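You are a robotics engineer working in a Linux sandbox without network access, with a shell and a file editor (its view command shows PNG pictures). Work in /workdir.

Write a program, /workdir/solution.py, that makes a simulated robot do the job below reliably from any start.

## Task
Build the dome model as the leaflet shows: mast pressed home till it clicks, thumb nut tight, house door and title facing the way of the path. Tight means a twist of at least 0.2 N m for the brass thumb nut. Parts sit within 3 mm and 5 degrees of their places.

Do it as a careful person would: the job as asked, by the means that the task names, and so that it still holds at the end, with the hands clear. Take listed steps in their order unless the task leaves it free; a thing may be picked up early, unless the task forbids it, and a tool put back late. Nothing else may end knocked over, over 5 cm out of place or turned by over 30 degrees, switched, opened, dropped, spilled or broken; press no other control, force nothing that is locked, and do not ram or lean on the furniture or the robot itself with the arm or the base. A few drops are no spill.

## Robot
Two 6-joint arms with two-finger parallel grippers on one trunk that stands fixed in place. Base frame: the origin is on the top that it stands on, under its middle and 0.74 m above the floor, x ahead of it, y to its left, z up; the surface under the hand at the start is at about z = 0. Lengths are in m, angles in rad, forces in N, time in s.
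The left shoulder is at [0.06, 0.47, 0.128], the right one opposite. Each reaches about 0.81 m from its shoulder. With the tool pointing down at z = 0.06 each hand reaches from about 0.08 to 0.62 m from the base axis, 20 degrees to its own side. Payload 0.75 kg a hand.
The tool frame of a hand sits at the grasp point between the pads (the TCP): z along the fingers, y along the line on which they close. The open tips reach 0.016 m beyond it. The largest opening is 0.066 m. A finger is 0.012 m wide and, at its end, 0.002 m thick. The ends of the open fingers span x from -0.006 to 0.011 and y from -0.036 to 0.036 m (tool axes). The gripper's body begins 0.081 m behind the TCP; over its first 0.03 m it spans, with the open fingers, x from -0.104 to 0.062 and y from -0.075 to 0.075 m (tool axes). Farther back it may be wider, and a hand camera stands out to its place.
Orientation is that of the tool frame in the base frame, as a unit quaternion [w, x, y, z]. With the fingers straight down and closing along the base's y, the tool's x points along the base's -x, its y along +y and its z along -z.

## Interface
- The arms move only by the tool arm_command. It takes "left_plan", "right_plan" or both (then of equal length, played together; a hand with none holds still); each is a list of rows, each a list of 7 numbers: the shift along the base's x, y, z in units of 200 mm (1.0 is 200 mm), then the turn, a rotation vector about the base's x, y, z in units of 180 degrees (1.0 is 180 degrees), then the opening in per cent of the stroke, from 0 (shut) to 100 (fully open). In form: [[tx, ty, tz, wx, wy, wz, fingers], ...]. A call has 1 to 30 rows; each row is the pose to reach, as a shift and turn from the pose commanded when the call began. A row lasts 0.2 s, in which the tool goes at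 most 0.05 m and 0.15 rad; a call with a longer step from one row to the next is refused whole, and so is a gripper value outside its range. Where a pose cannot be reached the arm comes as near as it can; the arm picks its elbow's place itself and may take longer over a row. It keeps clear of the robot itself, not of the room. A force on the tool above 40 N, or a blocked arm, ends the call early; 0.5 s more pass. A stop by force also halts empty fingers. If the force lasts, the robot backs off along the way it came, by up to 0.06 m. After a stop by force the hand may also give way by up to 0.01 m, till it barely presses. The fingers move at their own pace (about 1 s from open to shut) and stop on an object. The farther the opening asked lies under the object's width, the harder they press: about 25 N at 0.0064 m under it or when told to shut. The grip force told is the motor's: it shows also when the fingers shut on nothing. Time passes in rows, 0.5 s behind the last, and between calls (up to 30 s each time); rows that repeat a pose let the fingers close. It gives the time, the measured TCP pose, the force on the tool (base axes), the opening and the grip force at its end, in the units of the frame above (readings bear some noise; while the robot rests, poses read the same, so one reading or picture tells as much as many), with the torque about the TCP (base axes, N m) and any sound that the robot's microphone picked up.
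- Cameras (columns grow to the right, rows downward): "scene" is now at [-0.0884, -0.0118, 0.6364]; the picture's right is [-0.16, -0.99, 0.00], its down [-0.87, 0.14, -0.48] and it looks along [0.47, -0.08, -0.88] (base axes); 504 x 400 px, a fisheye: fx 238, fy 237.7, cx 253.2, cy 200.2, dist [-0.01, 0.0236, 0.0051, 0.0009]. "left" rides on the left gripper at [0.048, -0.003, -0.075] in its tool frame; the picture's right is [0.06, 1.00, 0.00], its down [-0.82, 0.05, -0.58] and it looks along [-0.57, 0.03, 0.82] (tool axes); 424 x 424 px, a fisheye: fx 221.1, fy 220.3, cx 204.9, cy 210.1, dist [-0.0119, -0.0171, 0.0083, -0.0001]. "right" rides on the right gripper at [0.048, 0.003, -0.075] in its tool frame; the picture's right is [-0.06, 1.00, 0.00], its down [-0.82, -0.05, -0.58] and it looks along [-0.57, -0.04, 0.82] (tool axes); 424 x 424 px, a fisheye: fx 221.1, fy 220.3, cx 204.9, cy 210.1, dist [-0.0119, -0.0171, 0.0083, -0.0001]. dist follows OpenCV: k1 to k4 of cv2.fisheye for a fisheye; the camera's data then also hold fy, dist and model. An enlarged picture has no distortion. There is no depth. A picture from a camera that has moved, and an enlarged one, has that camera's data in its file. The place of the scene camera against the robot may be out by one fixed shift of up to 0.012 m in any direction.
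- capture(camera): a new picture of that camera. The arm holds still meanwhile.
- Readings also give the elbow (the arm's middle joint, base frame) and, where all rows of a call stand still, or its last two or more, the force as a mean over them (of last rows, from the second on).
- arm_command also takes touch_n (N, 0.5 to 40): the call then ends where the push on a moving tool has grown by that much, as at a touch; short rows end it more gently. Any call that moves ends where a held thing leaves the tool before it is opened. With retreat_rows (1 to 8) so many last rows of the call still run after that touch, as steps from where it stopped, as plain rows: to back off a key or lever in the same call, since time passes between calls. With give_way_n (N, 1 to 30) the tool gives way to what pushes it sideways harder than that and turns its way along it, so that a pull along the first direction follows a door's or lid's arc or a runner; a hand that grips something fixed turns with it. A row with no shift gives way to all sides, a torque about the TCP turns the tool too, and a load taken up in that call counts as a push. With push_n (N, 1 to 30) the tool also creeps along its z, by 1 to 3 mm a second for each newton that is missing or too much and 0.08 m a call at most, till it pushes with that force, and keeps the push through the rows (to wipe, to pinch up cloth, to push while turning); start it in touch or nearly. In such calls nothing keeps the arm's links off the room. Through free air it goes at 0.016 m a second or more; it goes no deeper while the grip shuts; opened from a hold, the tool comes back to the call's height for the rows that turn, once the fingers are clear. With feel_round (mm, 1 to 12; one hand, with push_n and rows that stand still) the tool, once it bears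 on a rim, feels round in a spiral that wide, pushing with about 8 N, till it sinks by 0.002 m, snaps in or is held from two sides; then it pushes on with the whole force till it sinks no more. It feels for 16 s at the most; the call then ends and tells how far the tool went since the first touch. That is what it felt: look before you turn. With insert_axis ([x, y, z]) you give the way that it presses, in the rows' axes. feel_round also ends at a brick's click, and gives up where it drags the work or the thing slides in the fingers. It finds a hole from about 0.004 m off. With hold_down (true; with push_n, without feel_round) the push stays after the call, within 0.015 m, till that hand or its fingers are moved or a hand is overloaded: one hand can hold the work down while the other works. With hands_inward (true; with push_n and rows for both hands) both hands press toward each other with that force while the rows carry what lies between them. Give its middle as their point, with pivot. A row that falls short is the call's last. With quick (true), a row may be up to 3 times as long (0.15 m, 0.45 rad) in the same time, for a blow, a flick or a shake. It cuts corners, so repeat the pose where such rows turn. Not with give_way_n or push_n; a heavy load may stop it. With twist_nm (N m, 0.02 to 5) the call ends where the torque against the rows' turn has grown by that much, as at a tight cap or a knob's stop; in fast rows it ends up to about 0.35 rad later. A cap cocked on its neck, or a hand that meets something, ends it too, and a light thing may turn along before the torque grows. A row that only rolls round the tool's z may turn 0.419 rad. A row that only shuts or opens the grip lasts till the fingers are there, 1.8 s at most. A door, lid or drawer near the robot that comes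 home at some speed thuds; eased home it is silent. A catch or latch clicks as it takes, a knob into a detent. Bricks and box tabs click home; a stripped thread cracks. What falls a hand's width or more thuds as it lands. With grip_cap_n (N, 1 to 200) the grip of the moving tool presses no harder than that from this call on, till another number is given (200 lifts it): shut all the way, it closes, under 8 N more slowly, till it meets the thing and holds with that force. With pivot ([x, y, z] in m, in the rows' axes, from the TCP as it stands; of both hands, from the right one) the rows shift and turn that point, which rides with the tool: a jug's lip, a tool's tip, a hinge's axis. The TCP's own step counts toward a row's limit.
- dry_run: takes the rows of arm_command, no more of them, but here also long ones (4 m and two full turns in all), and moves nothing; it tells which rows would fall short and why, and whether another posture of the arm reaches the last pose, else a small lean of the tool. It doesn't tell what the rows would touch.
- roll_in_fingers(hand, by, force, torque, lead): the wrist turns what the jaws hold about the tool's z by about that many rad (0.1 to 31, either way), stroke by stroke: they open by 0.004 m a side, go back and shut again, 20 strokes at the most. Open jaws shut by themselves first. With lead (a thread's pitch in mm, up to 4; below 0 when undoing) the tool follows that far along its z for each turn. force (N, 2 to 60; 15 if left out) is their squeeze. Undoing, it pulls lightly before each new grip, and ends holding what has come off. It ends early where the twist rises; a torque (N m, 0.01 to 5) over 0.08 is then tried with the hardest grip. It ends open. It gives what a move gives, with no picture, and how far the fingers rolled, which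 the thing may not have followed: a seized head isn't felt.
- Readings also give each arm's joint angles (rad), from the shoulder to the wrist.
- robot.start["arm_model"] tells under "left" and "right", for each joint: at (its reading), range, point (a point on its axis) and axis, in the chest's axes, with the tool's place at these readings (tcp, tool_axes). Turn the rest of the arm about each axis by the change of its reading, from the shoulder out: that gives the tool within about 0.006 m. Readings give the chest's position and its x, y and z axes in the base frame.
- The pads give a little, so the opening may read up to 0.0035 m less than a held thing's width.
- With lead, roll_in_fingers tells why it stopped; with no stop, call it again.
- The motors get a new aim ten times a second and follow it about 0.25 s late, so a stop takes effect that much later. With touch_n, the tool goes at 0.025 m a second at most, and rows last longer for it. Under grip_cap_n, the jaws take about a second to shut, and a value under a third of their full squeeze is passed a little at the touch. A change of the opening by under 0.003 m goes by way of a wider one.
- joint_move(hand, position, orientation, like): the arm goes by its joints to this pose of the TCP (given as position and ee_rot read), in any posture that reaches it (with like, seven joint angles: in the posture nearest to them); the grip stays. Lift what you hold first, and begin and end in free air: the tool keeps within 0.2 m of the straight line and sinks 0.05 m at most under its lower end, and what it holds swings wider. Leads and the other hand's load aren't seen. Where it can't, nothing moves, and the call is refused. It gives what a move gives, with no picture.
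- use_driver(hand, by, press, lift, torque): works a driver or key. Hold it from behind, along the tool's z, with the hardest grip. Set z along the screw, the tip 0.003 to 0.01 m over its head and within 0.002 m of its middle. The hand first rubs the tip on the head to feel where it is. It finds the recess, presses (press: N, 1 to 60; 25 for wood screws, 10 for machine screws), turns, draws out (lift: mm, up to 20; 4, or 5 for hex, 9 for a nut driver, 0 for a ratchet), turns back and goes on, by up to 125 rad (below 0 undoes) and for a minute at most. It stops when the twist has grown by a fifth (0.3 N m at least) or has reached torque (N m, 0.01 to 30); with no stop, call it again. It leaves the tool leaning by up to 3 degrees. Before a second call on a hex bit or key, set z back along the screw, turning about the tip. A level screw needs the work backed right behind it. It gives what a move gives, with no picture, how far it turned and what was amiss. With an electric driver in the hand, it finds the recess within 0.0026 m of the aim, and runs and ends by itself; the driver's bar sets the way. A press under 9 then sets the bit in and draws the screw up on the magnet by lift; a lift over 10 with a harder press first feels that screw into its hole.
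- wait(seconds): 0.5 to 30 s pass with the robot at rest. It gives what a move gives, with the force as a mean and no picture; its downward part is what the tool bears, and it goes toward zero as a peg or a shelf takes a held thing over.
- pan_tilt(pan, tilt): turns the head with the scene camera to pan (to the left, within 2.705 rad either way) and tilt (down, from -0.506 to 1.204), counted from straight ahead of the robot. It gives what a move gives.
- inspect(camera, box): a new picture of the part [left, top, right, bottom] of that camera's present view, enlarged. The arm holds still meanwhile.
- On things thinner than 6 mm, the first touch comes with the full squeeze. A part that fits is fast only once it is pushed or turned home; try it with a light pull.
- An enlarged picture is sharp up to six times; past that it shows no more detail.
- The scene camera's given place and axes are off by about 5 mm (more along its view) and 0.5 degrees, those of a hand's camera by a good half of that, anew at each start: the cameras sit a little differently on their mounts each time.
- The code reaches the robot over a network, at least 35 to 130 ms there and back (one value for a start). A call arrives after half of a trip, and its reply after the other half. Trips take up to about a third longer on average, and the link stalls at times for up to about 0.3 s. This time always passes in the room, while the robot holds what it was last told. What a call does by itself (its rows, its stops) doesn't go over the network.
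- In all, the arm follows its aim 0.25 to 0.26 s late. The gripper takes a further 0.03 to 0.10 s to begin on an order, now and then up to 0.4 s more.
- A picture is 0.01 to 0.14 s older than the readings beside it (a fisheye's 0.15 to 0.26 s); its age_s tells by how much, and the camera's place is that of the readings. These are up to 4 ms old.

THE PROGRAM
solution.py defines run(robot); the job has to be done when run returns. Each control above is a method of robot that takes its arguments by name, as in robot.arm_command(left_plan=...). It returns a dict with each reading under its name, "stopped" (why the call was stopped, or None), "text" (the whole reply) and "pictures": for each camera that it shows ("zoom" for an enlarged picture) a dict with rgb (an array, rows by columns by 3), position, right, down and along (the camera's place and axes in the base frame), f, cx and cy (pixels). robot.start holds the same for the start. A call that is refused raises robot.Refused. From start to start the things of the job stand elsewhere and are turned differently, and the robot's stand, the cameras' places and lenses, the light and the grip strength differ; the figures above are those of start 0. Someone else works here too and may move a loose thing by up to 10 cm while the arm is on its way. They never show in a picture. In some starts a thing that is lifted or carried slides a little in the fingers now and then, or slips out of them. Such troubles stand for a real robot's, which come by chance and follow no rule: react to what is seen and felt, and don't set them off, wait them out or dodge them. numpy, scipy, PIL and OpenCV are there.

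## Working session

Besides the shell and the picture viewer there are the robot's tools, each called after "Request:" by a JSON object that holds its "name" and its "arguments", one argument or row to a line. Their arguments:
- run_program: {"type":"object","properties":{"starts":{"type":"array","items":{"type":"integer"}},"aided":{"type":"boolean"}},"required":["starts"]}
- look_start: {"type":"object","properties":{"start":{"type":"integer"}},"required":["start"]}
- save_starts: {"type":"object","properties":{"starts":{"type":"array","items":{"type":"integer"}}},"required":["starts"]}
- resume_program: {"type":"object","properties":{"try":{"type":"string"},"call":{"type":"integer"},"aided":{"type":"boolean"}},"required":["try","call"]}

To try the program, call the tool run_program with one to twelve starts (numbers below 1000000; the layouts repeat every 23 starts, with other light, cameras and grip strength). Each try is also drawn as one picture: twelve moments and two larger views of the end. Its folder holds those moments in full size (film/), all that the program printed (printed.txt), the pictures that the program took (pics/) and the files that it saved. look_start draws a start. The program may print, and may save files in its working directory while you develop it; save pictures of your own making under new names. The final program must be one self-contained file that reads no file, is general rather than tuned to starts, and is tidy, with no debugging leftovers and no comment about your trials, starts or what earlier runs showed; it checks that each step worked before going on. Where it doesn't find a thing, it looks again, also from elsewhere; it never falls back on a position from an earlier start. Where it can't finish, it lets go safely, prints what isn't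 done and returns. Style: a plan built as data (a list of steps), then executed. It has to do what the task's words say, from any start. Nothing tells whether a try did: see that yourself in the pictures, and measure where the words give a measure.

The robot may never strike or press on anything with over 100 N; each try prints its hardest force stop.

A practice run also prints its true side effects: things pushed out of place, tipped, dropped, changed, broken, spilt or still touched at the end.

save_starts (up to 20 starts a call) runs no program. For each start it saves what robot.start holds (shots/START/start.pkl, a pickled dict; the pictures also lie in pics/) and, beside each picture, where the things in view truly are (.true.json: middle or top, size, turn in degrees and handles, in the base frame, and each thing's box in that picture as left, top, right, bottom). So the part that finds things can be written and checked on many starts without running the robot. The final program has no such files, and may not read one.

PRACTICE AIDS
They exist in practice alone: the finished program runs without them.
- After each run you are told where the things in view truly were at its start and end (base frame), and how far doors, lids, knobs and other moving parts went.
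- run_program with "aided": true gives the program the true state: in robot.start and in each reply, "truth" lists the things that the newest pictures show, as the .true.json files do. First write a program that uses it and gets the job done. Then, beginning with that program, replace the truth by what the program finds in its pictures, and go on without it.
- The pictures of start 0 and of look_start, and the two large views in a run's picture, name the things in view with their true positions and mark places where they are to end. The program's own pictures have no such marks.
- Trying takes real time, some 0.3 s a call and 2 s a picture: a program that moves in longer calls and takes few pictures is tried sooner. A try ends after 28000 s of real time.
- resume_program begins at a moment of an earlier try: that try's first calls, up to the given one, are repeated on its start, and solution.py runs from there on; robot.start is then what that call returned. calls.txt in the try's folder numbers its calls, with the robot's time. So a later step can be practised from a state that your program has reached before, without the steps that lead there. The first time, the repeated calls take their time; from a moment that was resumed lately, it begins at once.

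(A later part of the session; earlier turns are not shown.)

View /workdir/v/a.png

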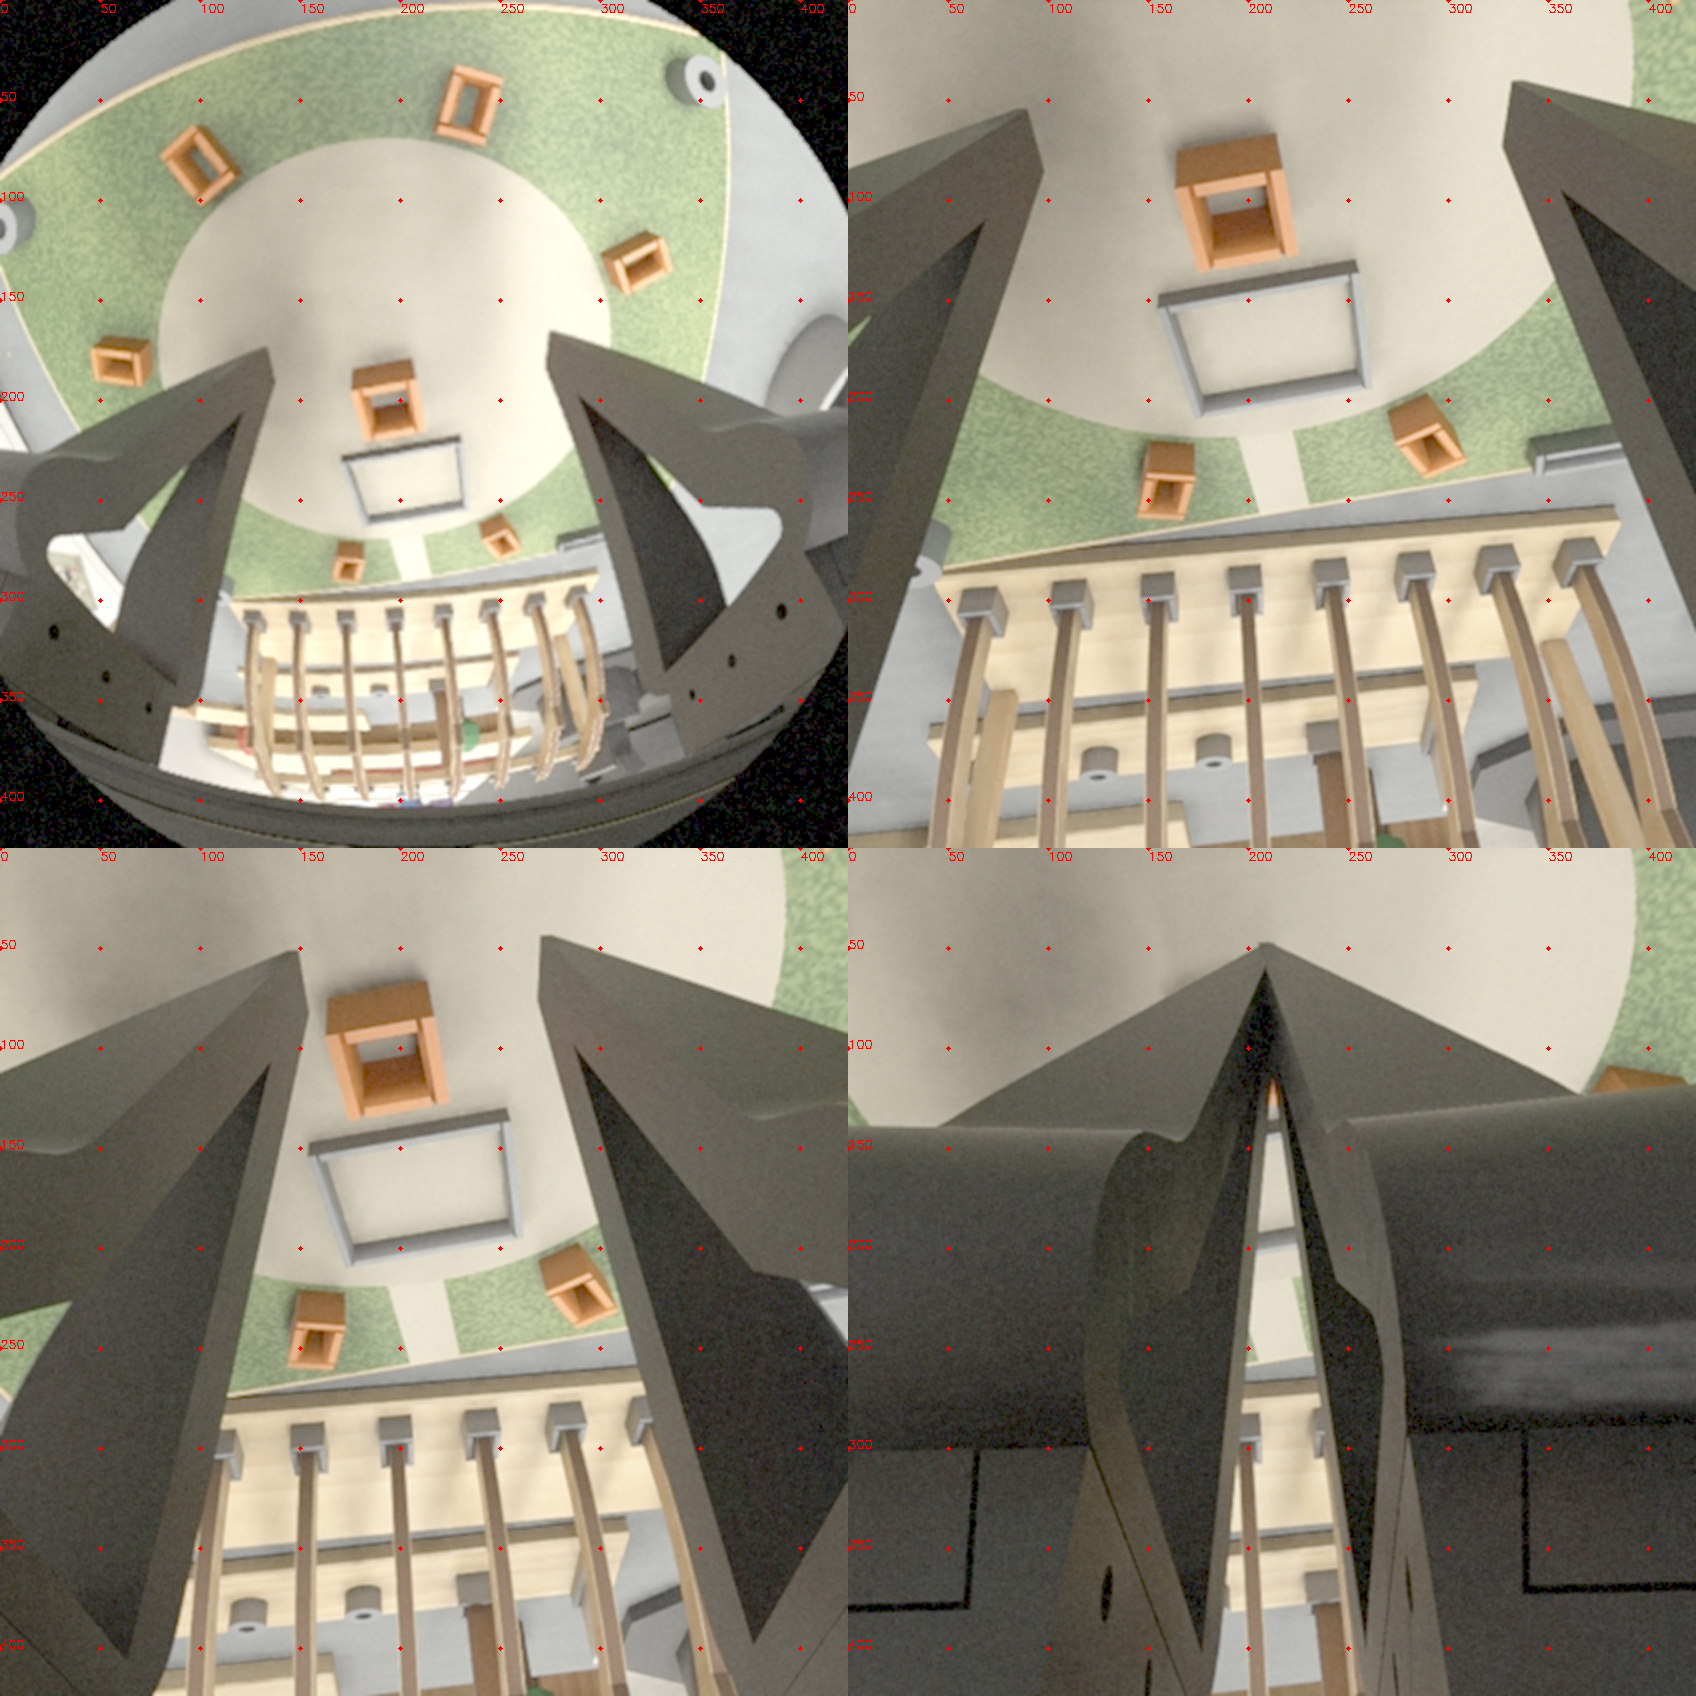

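View /workdir/v/b.png

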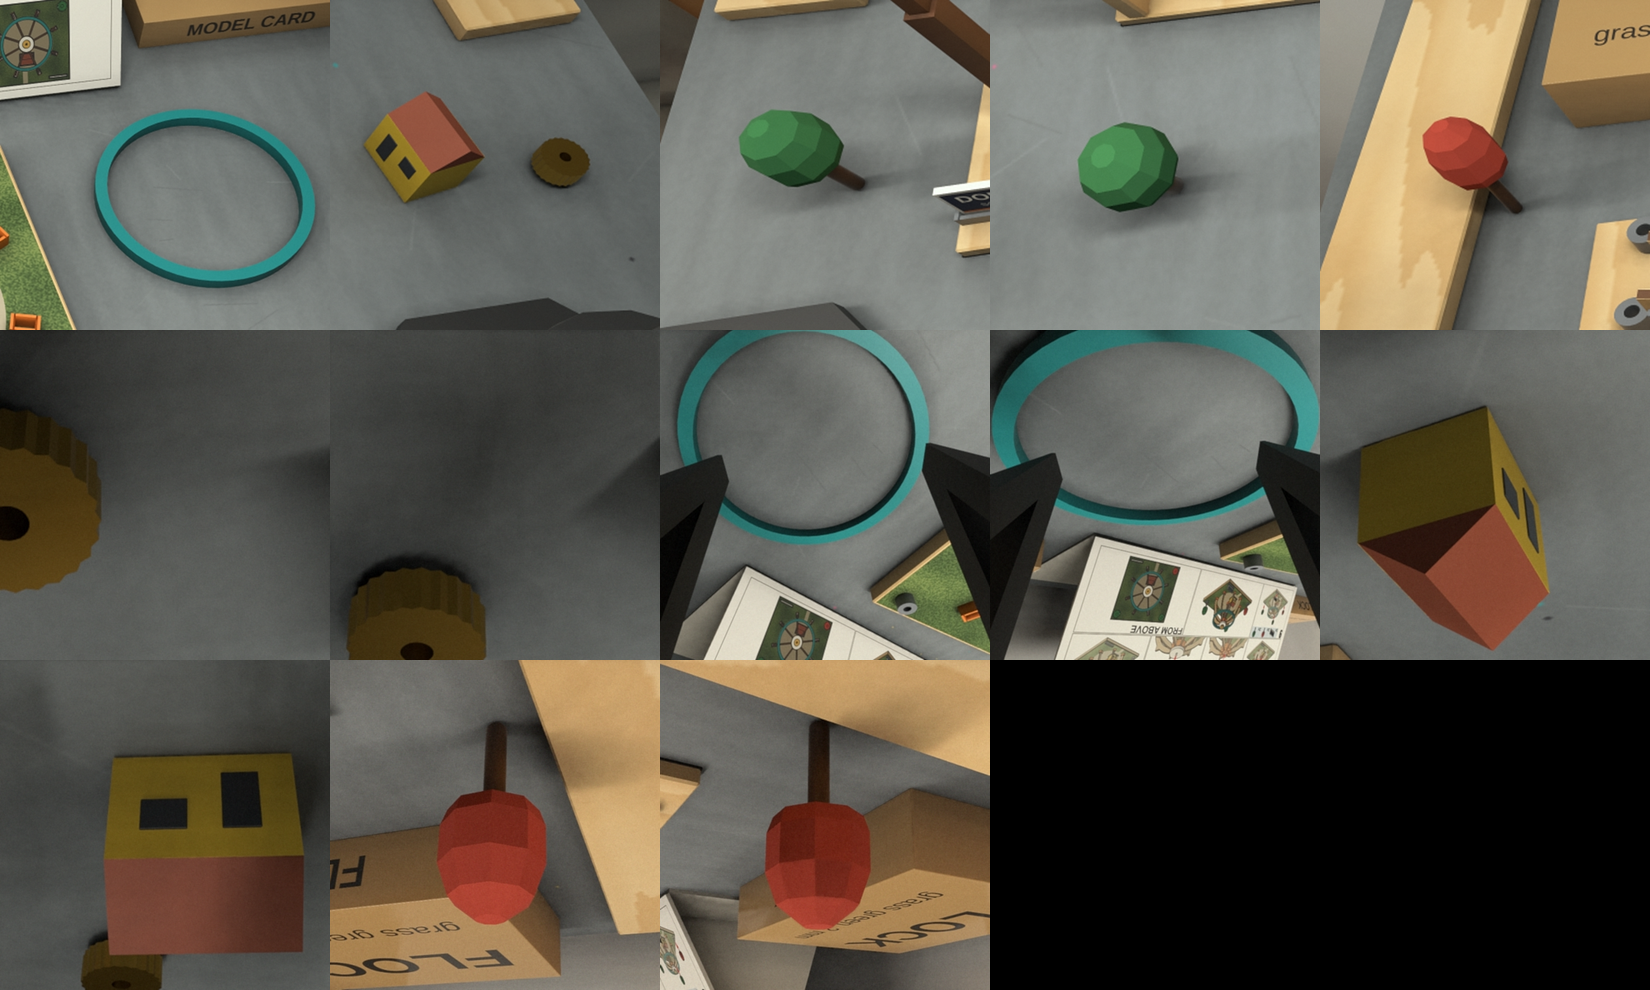

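```bash
cd /workdir && ls -R src dev | head -60 && cat src/10_geometry.py src/20_shapes.py src/25_parts.py
```

```text
dev:
an1.py
an2.py
an3.py
base0.py
c_board.py
c_parts.py
c_rack.py
e1.py
e2.py
kit.py
mont.py
ortho.py
t1.py

src:
10_geometry.py
20_shapes.py
25_parts.py
30_fit.py
40_kinematics.py
import itertools

import cv2
import numpy as np
from scipy.spatial.transform import Rotation

MM = 0.001
DEG = np.pi / 180
UP = np.array([0.0, 0.0, 1.0])


# ---------------------------------------------------------------- geometry

def rot(vector):
    return cv2.Rodrigues(np.asarray(vector, float))[0]


def rotvec(R):
    return Rotation.from_matrix(R[:3, :3]).as_rotvec()


def pose(R=None, t=(0, 0, 0)):
    T = np.eye(4)
    T[:3, 3] = t
    if R is not None:
        T[:3, :3] = R[:3, :3]
    return T


def shift(x=0.0, y=0.0, z=0.0):
    return pose(None, (x, y, z))


def turn_x(angle):
    return pose(rot((angle, 0, 0)))


def turn_y(angle):
    return pose(rot((0, angle, 0)))


def turn_z(angle):
    return pose(rot((0, 0, angle)))


def inv(T):
    return pose(T[:3, :3].T, -T[:3, :3].T @ T[:3, 3])


def apply(T, points):
    return np.asarray(points, float) @ T[:3, :3].T + T[:3, 3]


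def nudge(six):
    """The pose of a shift (first three numbers) and a rotation vector (last three)."""
    return pose(rot(six[3:]), six[:3])


def six_of(T):
    return np.r_[T[:3, 3], rotvec(T)]


def norm(v):
    return float(np.linalg.norm(v))


def unit(v):
    v = np.asarray(v, float)
    return v / np.maximum(np.linalg.norm(v, axis=-1, keepdims=True), 1e-12)


def wrap(angle, period=2 * np.pi):
    return (angle + period / 2) % period - period / 2


def heading(v):
    return float(np.arctan2(v[1], v[0]))


def angle_between(a, b):
    return float(np.arccos(np.clip(unit(a) @ unit(b), -1, 1)))


def swing(a, b):
    """The smallest rotation that takes direction a to direction b."""
    return rot(unit(np.cross(a, b)) * angle_between(a, b))


def spread(xy, z, tilt, yaw):
    """Standard deviations of a pose in its own axes, given in mm and degrees."""
    return np.array([xy * MM, xy * MM, z * MM, tilt * DEG, tilt * DEG, yaw * DEG])


# ---------------------------------------------------------------- shapes (all sizes in mm)

PAINT = {
    "table": (118, 121, 119), "lawn": (98, 122, 66), "sand": (196, 183, 150), "pine": (228, 186, 125),
    "orange": (236, 126, 58), "grey": (122, 122, 124), "ply": (205, 155, 92), "burnt": (128, 88, 62),
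    "walnut": (132, 78, 50), "steel": (235, 235, 232), "white": (225, 224, 212), "brass": (130, 94, 28),
    "teal": (44, 140, 130), "yellow": (190, 160, 40), "roof": (180, 96, 70), "dark": (34, 34, 36),
    "navy": (50, 54, 84), "green": (66, 130, 68), "red": (190, 62, 48), "black": (30, 29, 27),
}


class Shape:
    """A surface of flat convex faces, each a pair of corner points and paint."""

    def __init__(self, faces):
        tris, paints, found = [], [], {}
        for corners, paint in faces:
            corners = np.asarray(corners, float) * MM
            normal = unit(np.cross(corners, np.roll(corners, -1, 0)).sum(0))
            for i in range(1, len(corners) - 1):
                tris.append(corners[[0, i, i + 1]])
                paints.append(PAINT[paint])
            for a, b in zip(corners, np.roll(corners, -1, 0)):
                key = frozenset((tuple(np.round(a, 7)), tuple(np.round(b, 7))))
                if len(key) == 2:
                    found.setdefault(key, (a, b, []))[2].append((corners.mean(0), normal, paint))
        self.tris, self.paints = np.array(tris), np.array(paints, float)
        edges = list(found.values())
        self.ends = np.array([(a, b) for a, b, _ in edges])
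        self.wings = np.array([(f[0][0], f[-1][0]) for _, _, f in edges])
        self.sharp = np.array([len(f) != 2 or f[0][2] != f[1][2] or abs(f[0][1] @ f[1][1]) < 0.87
                               for _, _, f in edges])
        self.points = np.unique(np.round(self.tris.reshape(-1, 3), 5), axis=0)


def rectangle(width, depth, z):
    return np.array([(-1, -1, 0), (1, -1, 0), (1, 1, 0), (-1, 1, 0)]) * (width / 2, depth / 2, 0) + (0, 0, z)


def circle(radius, z, sides=32):
    a = np.arange(sides) * 2 * np.pi / sides
    return np.c_[radius * np.cos(a), radius * np.sin(a), np.full(sides, z)]


def loft(rings, paint, capped=True):
    """The faces that join a row of rings; paint is one name, or one for each band."""
    paints = [paint] * (len(rings) - 1) if isinstance(paint, str) else paint
    faces = [(rings[0], paints[0]), (rings[-1], paints[-1])] if capped else []
    for low, high, band in zip(rings, rings[1:], paints):
        faces += [([low[i - 1], low[i], high[i], high[i - 1]], band) for i in range(len(low))]
    return faces


def block(width, depth, low, high, paint):
    return loft([rectangle(width, depth, low), rectangle(width, depth, high)], paint)


def tube(outer, inner, low, high, paint, sides=32, bore=None):
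    rings = [circle(r, z, sides) for r, z in ((outer, low), (outer, high), (inner, high), (inner, low), (outer, low))]
    return loft(rings, [paint, paint, bore or paint, paint], capped=False)


def slab(width, depth, low, high, bevel, paint):
    """A block whose upper and lower edges are bevelled."""
    sizes = ((bevel, low), (0, low + bevel), (0, high - bevel), (bevel, high))
    return loft([rectangle(width - 2 * e, depth - 2 * e, z) for e, z in sizes], paint)


def pocket(width, depth, wall, height, flare, lead, paint):
    """Four walls round a rectangular hole whose mouth widens by flare over the depth lead."""
    sizes = ((wall, 0), (wall, height), (flare, height), (0, height - lead), (0, 0))
    return loft([rectangle(width + 2 * e, depth + 2 * e, z) for e, z in sizes], paint, capped=False)


def put(faces, x=0.0, y=0.0, z=0.0, yaw=0.0):
    T = shift(x, y, z) @ turn_z(yaw * DEG)
    return [(apply(T, corners), paint) for corners, paint in faces]


BOARD_TOP = 18.0
SOCKET_RADIUS = 105.0
SOCKET_ANGLES = 22.5 + 45.0 * np.arange(8)
HOUSE_AT, TITLE_AT = (0.0, -50.0), (106.0, -119.0)
TREE_AT = {"red tree": (-126.0, -111.0), "first green tree": (-126.0, 111.0), "second green tree": (126.0, 111.0)}
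RIB_POCKET = pocket(14.8, 6.8, 3.55, 12, 1.2, 3, "orange")


def board_faces():
    """The origin is in the middle of the lawn; the path runs toward -y."""
    faces = slab(300, 269.7, -BOARD_TOP, 0, 1.5, "pine")
    faces += [(rectangle(293.7, 263.4, 0.02), "lawn"), (circle(91.3, 0.06, 64), "sand")]
    faces += put([(rectangle(17, 51.7, 0.04), "sand")], -8.1, -105.85)
    for angle in SOCKET_ANGLES:
        faces += put(put(RIB_POCKET, SOCKET_RADIUS), yaw=angle)
    faces += pocket(14.6, 14.6, 4.05, 16, 1.3, 3, "orange")
    faces += put(pocket(45, 37, 3.2, 6, 1.1, 2.5, "grey"), *HOUSE_AT)
    faces += put(pocket(61, 5, 3.2, 8, 1.0, 2.5, "grey"), *TITLE_AT)
    for place in TREE_AT.values():
        faces += put(tube(10.05, 4.25, 0, 13, "grey", 24, "dark"), *place)
    return faces
```

```bash
cd /workdir && cat src/30_fit.py src/40_kinematics.py
```

```text
# ---------------------------------------------------------------- fitting shapes to pictures

class Body:
    """A rigid thing with a pose in the frame of its parent (none: the world, whose z = 0 is the table)."""

    def __init__(self, name, shape=None, T=None, parent=None):
        self.name, self.shape, self.parent = name, shape, parent
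        self.T = np.eye(4) if T is None else T

    @property
    def world(self):
        return self.T if self.parent is None else self.parent.world @ self.T

    @property
    def at(self):
        return self.world[:3, 3]

    def chain(self):
        return [self] + (self.parent.chain() if self.parent else [])

    def attach(self, parent, world=None):
        world = self.world if world is None else world
        self.parent, self.T = parent, inv(parent.world) @ world if parent else world


class View:
    """A picture with its lens; eye is the body that stands for the camera."""

    def __init__(self, picture, eye):
        self.rgb, self.eye = np.ascontiguousarray(picture["rgb"]), eye
        self.focal = np.array([picture["f"], picture.get("fy", picture["f"])], float)
        self.centre = np.array([picture["cx"], picture["cy"]], float)
        self.dist = picture.get("dist")
        self.size = np.array(self.rgb.shape[1::-1])
        self.smooth = cv2.GaussianBlur(self.rgb.astype(np.float32), (0, 0), 0.7)

    def _bend(self, angle):
        return 1 + sum(k * angle ** (2 * i + 2) for i, k in enumerate(self.dist))

    def project(self, points):
        """Pixels of points that are given in the camera's axes."""
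        if self.dist is None:
            return points[..., :2] / np.maximum(points[..., 2:], 1e-4) * self.focal + self.centre
        off = np.maximum(np.linalg.norm(points[..., :2], axis=-1, keepdims=True), 1e-9)
        angle = np.minimum(np.arctan2(off, points[..., 2:]), 1.4)
        return points[..., :2] / off * angle * self._bend(angle) * self.focal + self.centre

    def rays(self, pixels):
        flat = (np.asarray(pixels, float) - self.centre) / self.focal
        if self.dist is None:
            return unit(np.concatenate([flat, np.ones_like(flat[..., :1])], -1))
        angle = off = np.linalg.norm(flat, axis=-1, keepdims=True)
        for _ in range(6):
            angle = off / self._bend(np.minimum(angle, 1.4))
        return np.concatenate([unit(flat) * np.sin(angle), np.cos(angle)], -1)

    def pixels(self, points):
        return self.project(apply(inv(self.eye.world), points))

    def on_level(self, pixels, z):
        """Where the rays of these pixels meet the level z of the world."""
        T = self.eye.world
        rays = self.rays(pixels) @ T[:3, :3].T
        return T[:3, 3] + rays * (z - T[2, 3]) / np.minimum(rays[..., 2:], -1e-3)

    def inside(self, pixels, margin=3):
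        ok = ((pixels > margin) & (pixels < self.size - 1 - margin)).all(-1)
        return ok & (np.linalg.norm((pixels - self.centre) / self.focal, axis=-1) < (1.0 if self.dist is not None else 1.7))

    def colours(self, pixels):
        grid = np.asarray(pixels, np.float32).reshape(len(pixels), -1, 2)
        taken = cv2.remap(self.smooth, grid, None, cv2.INTER_LINEAR, borderMode=cv2.BORDER_REPLICATE)
        return taken.reshape(*np.shape(pixels)[:-1], 3)


def first_hits(tris, rays):
    """For each ray from the origin, the distance to the nearest triangle and its index (-1: none)."""
    sides = np.cross(np.roll(tris, -1, 1), np.roll(tris, -2, 1))
    volume = (tris[:, 0] * sides[:, 0]).sum(1)
    usable = (np.abs(volume) > 1e-16) & (tris[..., 2] > 0).any(1)
    sides /= np.where(usable, volume, 1)[:, None, None]
    flat = tris[..., :2] / np.maximum(tris[..., 2:], 1e-6)
    low, high = flat.min(1), flat.max(1)
    spots = rays[:, :2] / np.maximum(rays[:, 2:], 1e-6)
    nearness, index = np.zeros(len(rays)), np.full(len(rays), -1)
    splits = max(1, int(np.sqrt(len(rays) / 120)))
    for strip in np.array_split(np.argsort(spots[:, 0]), splits):
        for tile in np.array_split(strip[np.argsort(spots[strip, 1])], splits):
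            near = np.flatnonzero(usable & (high >= spots[tile].min(0)).all(1) & (low <= spots[tile].max(0)).all(1))
            if len(near):
                a, b, c = (sides[near, i] @ rays[tile].T for i in range(3))
                hit = (a + b + c) * ((a >= 0) & (b >= 0) & (c >= 0))
                nearness[tile] = hit.max(0)
                index[tile] = np.where(nearness[tile] > 0, near[hit.argmax(0)], -1)
    return 1 / np.maximum(nearness, 1e-3), index


def tone(rgb):
    """Log brightness and two log colour ratios: steps in these do not depend on exposure or colour cast."""
    r, g, b = np.moveaxis(np.log(np.maximum(rgb, 0) + 10.0), -1, 0)
    return np.stack([(r + g + b) / 3, r - g, (r + g) / 2 - b], -1)


class Outline:
    """Points on the edges of some bodies that a view should show, with the step in tone across each."""

    def __init__(self, view, bodies, scene, most=450):
        self.view, self.bodies = view, bodies
        to_eye = inv(view.eye.world)
        found = [self._candidates(body, to_eye @ body.world, most) for body in bodies]
        self.owner = np.concatenate([np.full(len(f[0]), i) for i, f in enumerate(found)])
        self.local, self.along, self.edge = (np.concatenate(x) for x in zip(*found))
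        self.step = np.zeros((len(self.owner), 3))
        if not len(self.owner):
            return
        scene = list(dict.fromkeys([*bodies, *scene]))
        tris = np.concatenate([apply(to_eye @ body.world, body.shape.tris) for body in scene])
        paints = np.concatenate([body.shape.paints for body in scene])
        normals = unit(np.cross(tris[:, 1] - tris[:, 0], tris[:, 2] - tris[:, 0]))
        normals *= -np.sign((normals * tris[:, 0]).sum(1, keepdims=True))
        lit = paints * (0.48 + 0.52 * np.clip(normals @ to_eye[:3, 2], -0.3, 1))[:, None]
        tones = tone(np.vstack([lit, PAINT["table"]]))
        points, pixels, across = self.place()
        rays = np.concatenate([unit(points), view.rays(pixels - 1.5 * across), view.rays(pixels + 1.5 * across)])
        depth, index = (x.reshape(3, -1) for x in first_hits(tris, rays))
        self.step = tones[index[2]] - tones[index[1]]
        same = (np.abs(self.step).sum(1) < 0.01) & (np.abs((normals[index[1]] * normals[index[2]]).sum(1)) > 0.9)
        finger = (paints[index[1:]] == PAINT["black"]).all(-1) & (index[1:] >= 0)
        own = np.array([(body.shape.paints[0] == PAINT["black"]).all() for body in bodies])[self.owner]
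        keep = (depth[0] > np.linalg.norm(points, axis=1) - 0.6 * MM) & ~same & (own | ~finger.any(0))
        for name in ("owner", "local", "along", "edge", "step"):
            setattr(self, name, getattr(self, name)[keep])

    def _candidates(self, body, T, most):
        shape, view = body.shape, self.view
        ends, wings = apply(T, shape.ends), apply(T, shape.wings)
        side = np.einsum("ej,ewj->ew", np.cross(ends[:, 0], ends[:, 1]), wings)
        drawn = np.flatnonzero((shape.sharp | (side[:, 0] * side[:, 1] > 0)) & (ends[..., 2] > 0.01).any(1))
        lengths = np.arccos(np.clip((unit(ends[drawn, 0]) * unit(ends[drawn, 1])).sum(1), -1, 1)) * view.focal[0]
        marks = np.cumsum(lengths)
        spots = np.arange(1.5, marks[-1] if len(marks) else 0, 3.0)
        which = np.searchsorted(marks, spots)
        part, edge = 1 - (marks[which] - spots) / lengths[which], drawn[which]
        along = shape.ends[edge, 1] - shape.ends[edge, 0]
        local = shape.ends[edge, 0] + part[:, None] * along
        points = apply(T, local)
        seen = np.flatnonzero(view.inside(view.project(points)) & (points[:, 2] > 0.02))
        seen = seen[::len(seen) // (2 * most) + 1]
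        return local[seen], unit(along[seen]), np.c_[edge, part][seen]

    def place(self):
        """The points in the camera's axes, their pixels, and the picture's direction across each edge."""
        to_eye = inv(self.view.eye.world)
        T = np.array([to_eye @ body.world for body in self.bodies])[self.owner]
        points = np.einsum("nij,nj->ni", T[:, :3, :3], self.local) + T[:, :3, 3]
        pixels = self.view.project(points)
        along = unit(self.view.project(points + 1e-5 * np.einsum("nij,nj->ni", T[:, :3, :3], self.along)) - pixels)
        return points, pixels, along[:, ::-1] * (-1, 1)

    def search(self, pixels, across, reach, choices=4):
        """The likeliest edges in the picture across each point: their offsets in pixels and their merits."""
        steps = np.arange(-reach - 3, reach + 4)
        lines = pixels[:, None] + steps[:, None] * across[:, None]
        beside = across[:, None, ::-1] * (1, -1)
        colours = sum(self.view.colours(lines + k * beside) for k in (-1.2, 0, 1.2)) / 3
        slope = np.linalg.norm(colours[:, 3:-1] - colours[:, 1:-3], axis=2)
        before, here, after = slope[:, :-2], slope[:, 1:-1], slope[:, 2:]
        tones = tone(colours)
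        seen, step = (tones[:, 5:-1] + tones[:, 6:] - tones[:, 1:-5] - tones[:, :-6]) / 2, self.step[:, None]
        colour = np.linalg.norm(step[..., 1:], axis=2, keepdims=True)
        loose = 0.3 * colour + 0.2 * np.abs(seen[..., :1])
        slack = np.concatenate([0.35 + 0.4 * np.abs(step[..., :1]) + 0 * loose, 0.12 + loose, 0.15 + loose], 2)
        merit = np.exp(-0.5 * (((seen - 0.9 * step) / slack) ** 2).sum(2))
        merit *= np.clip((np.linalg.norm(seen, axis=2) - 0.06) / 0.15, 0, 1) * np.clip((here - 3) / 8, 0, 1)
        merit *= (here >= before) & (here > after) & self.view.inside(lines[:, 3:-3], 1)
        offsets = steps[3:-3] + np.clip(0.5 * (before - after) / np.minimum(before - 2 * here + after, -1e-6), -0.5, 0.5)
        best = np.argsort(-merit, axis=1)[:, :choices]
        return np.take_along_axis(offsets, best, 1), np.take_along_axis(merit, best, 1)

    def slopes(self, points, pixels, across, free):
        """How far each point moves across its edge, in pixels, for small moves of the free bodies."""
        eye = self.view.eye.world
        push = np.stack([((self.view.project(points + 1e-6 * e) - pixels) * across).sum(1) for e in np.eye(3)], 1)
        push, places = push @ eye[:3, :3].T / 1e-6, apply(eye, points)
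        columns = []
        for body in free:
            sign = np.array([body in b.chain() for b in self.bodies], float)[self.owner] - (body in self.view.eye.chain())
            T = body.world
            columns.append(sign[:, None] * np.c_[push @ T[:3, :3], np.cross(places - T[:3, 3], push) @ T[:3, :3]])
        return np.concatenate(columns, 1)


class Fit:
    """Moves the free bodies until the edges of the wanted ones lie on those in the pictures.

    free gives the standard deviations of each body's present pose; scene lists what else may hide an edge.
    """

    def __init__(self, views, wanted, free, scene=(), reaches=(24, 8, 4), tries=6):
        self.free, self.rng = list(free), np.random.default_rng(0)
        self.sigma = np.concatenate([free[body] for body in self.free])
        first = [body.T.copy() for body in self.free]
        for stage, reach in enumerate(reaches):
            if stage < 2:
                self.outlines = [o for o in (Outline(v, wanted, scene) for v in views) if len(o.owner)]
            if not self.outlines:
                self.hit, self.owner, self.cov, self.score = np.zeros(0), np.zeros(0), np.diag(self.sigma ** 2), 0.0
                break
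            moved = np.concatenate([six_of(inv(T) @ body.T) for T, body in zip(first, self.free)]) / self.sigma
            change = self._solve(reach, moved, tries if stage == 0 else 1) * self.sigma
            for body, six in zip(self.free, change.reshape(-1, 6)):
                body.T = body.T @ nudge(six)
        self.wanted = list(wanted)

    def _solve(self, reach, moved, tries):
        rows = []
        for outline in self.outlines:
            points, pixels, across = outline.place()
            rows.append((outline.slopes(points, pixels, across, self.free) * self.sigma,
                         *outline.search(pixels, across, reach), outline.owner))
        J, offsets, merits, self.owner = (np.concatenate(x) for x in zip(*rows))
        best = None
        for attempt in range(tries):
            x = np.zeros(len(moved))
            widths = np.geomspace(max(reach * 0.5, 1.0), 0.7, 9 if reach > 5 else 4)
            if attempt:
                x = self.rng.normal(size=len(x))
                x *= min(1.0, 0.45 * reach / max(np.sqrt(np.mean((J @ x) ** 2)), 1e-9))
                widths = np.geomspace(max(reach * 0.25, 1.0), 0.7, 9)
            for width in widths:
                weights = merits * np.exp(-0.5 * ((offsets - (J @ x)[:, None]) / width) ** 2)
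                weights /= weights.sum(1, keepdims=True) + 0.06
                trust = 0.15 / (width ** 2 + 0.5)
                info = trust * (J.T * weights.sum(1)) @ J + np.eye(len(x))
                x = np.linalg.solve(info, trust * J.T @ (weights * offsets).sum(1) - moved)
            near = (merits * np.exp(-0.5 * ((offsets - (J @ x)[:, None]) / 1.2) ** 2)).max(1)
            score = np.log1p(near / 0.1).sum() - 2 * ((x + moved) ** 2).sum()
            if best is None or score > best[0]:
                best = score, x, info, near
        self.score, x, info, near = best
        self.hit = near > 0.06
        self.cov = np.linalg.inv(info) * np.outer(self.sigma, self.sigma)
        return x

    def support(self, body):
        """The share of the body's visible edges that the pictures bear out."""
        hits = self.hit[self.owner == self.wanted.index(body)]
        return float(hits.sum() / (len(hits) + 8))

    def doubt(self, body):
        """The standard deviations that are left of a free body's pose."""
        i = 6 * self.free.index(body)
        return np.sqrt(np.diag(self.cov)[i:i + 6])


# ---------------------------------------------------------------- the arms

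JOINTS = [0, 1, 3, 4, 5, 6]


class Linkage:
    """The kinematics of one arm, in the base frame."""

    def __init__(self, model, chest):
        self.home = np.array(model["at"])[JOINTS]
        self.limits = np.array(model["range"])[JOINTS]
        self.points = np.array(model["point"])[JOINTS] + chest
        self.axes = unit(np.array(model["axis"])[JOINTS])
        u, _, v = np.linalg.svd(np.array(model["tool_axes"]).T)
        self.tool = pose(u @ v, np.array(model["tcp"]) + chest)

    def frames(self, q):
        """The tool's pose, and each joint's point and axis."""
        T, points, axes = np.eye(4), [], []
        for point, axis, angle in zip(self.points, self.axes, q - self.home):
            points.append(apply(T, point))
            axes.append(T[:3, :3] @ axis)
            R = rot(axis * angle)
            T = T @ pose(R, point - R @ point)
        return T @ self.tool, np.array(points), np.array(axes)

    def forward(self, q):
        return self.frames(q)[0]

    def jacobian(self, q):
        T, points, axes = self.frames(q)
        return T, np.c_[np.cross(axes, T[:3, 3] - points), axes].T

    def solve(self, goal, q):
        """The joint angles near q that put the tool at the goal, or None."""
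        for _ in range(40):
            T, J = self.jacobian(q)
            miss = gap_between(T, goal)
            if norm(miss) < 1e-5:
                return q
            step = np.linalg.solve(J.T @ J + 1e-5 * np.eye(6), J.T @ miss)
            q = q + step * min(1.0, 0.4 / np.abs(step).max())
        return None


def gap_between(here, there):
    """The shift and the turn from one pose to another, in base axes."""
    return np.r_[there[:3, 3] - here[:3, 3], rotvec(there[:3, :3] @ here[:3, :3].T)]


def moved_by(T, six):
    return pose(rot(six[3:]) @ T[:3, :3], T[:3, 3] + six[:3])


def tool_reading(reply, side):
    w, x, y, z = reply[side + "_ee_rot"]
    return pose(Rotation.from_quat([x, y, z, w]).as_matrix(), reply[side + "_position"])
```

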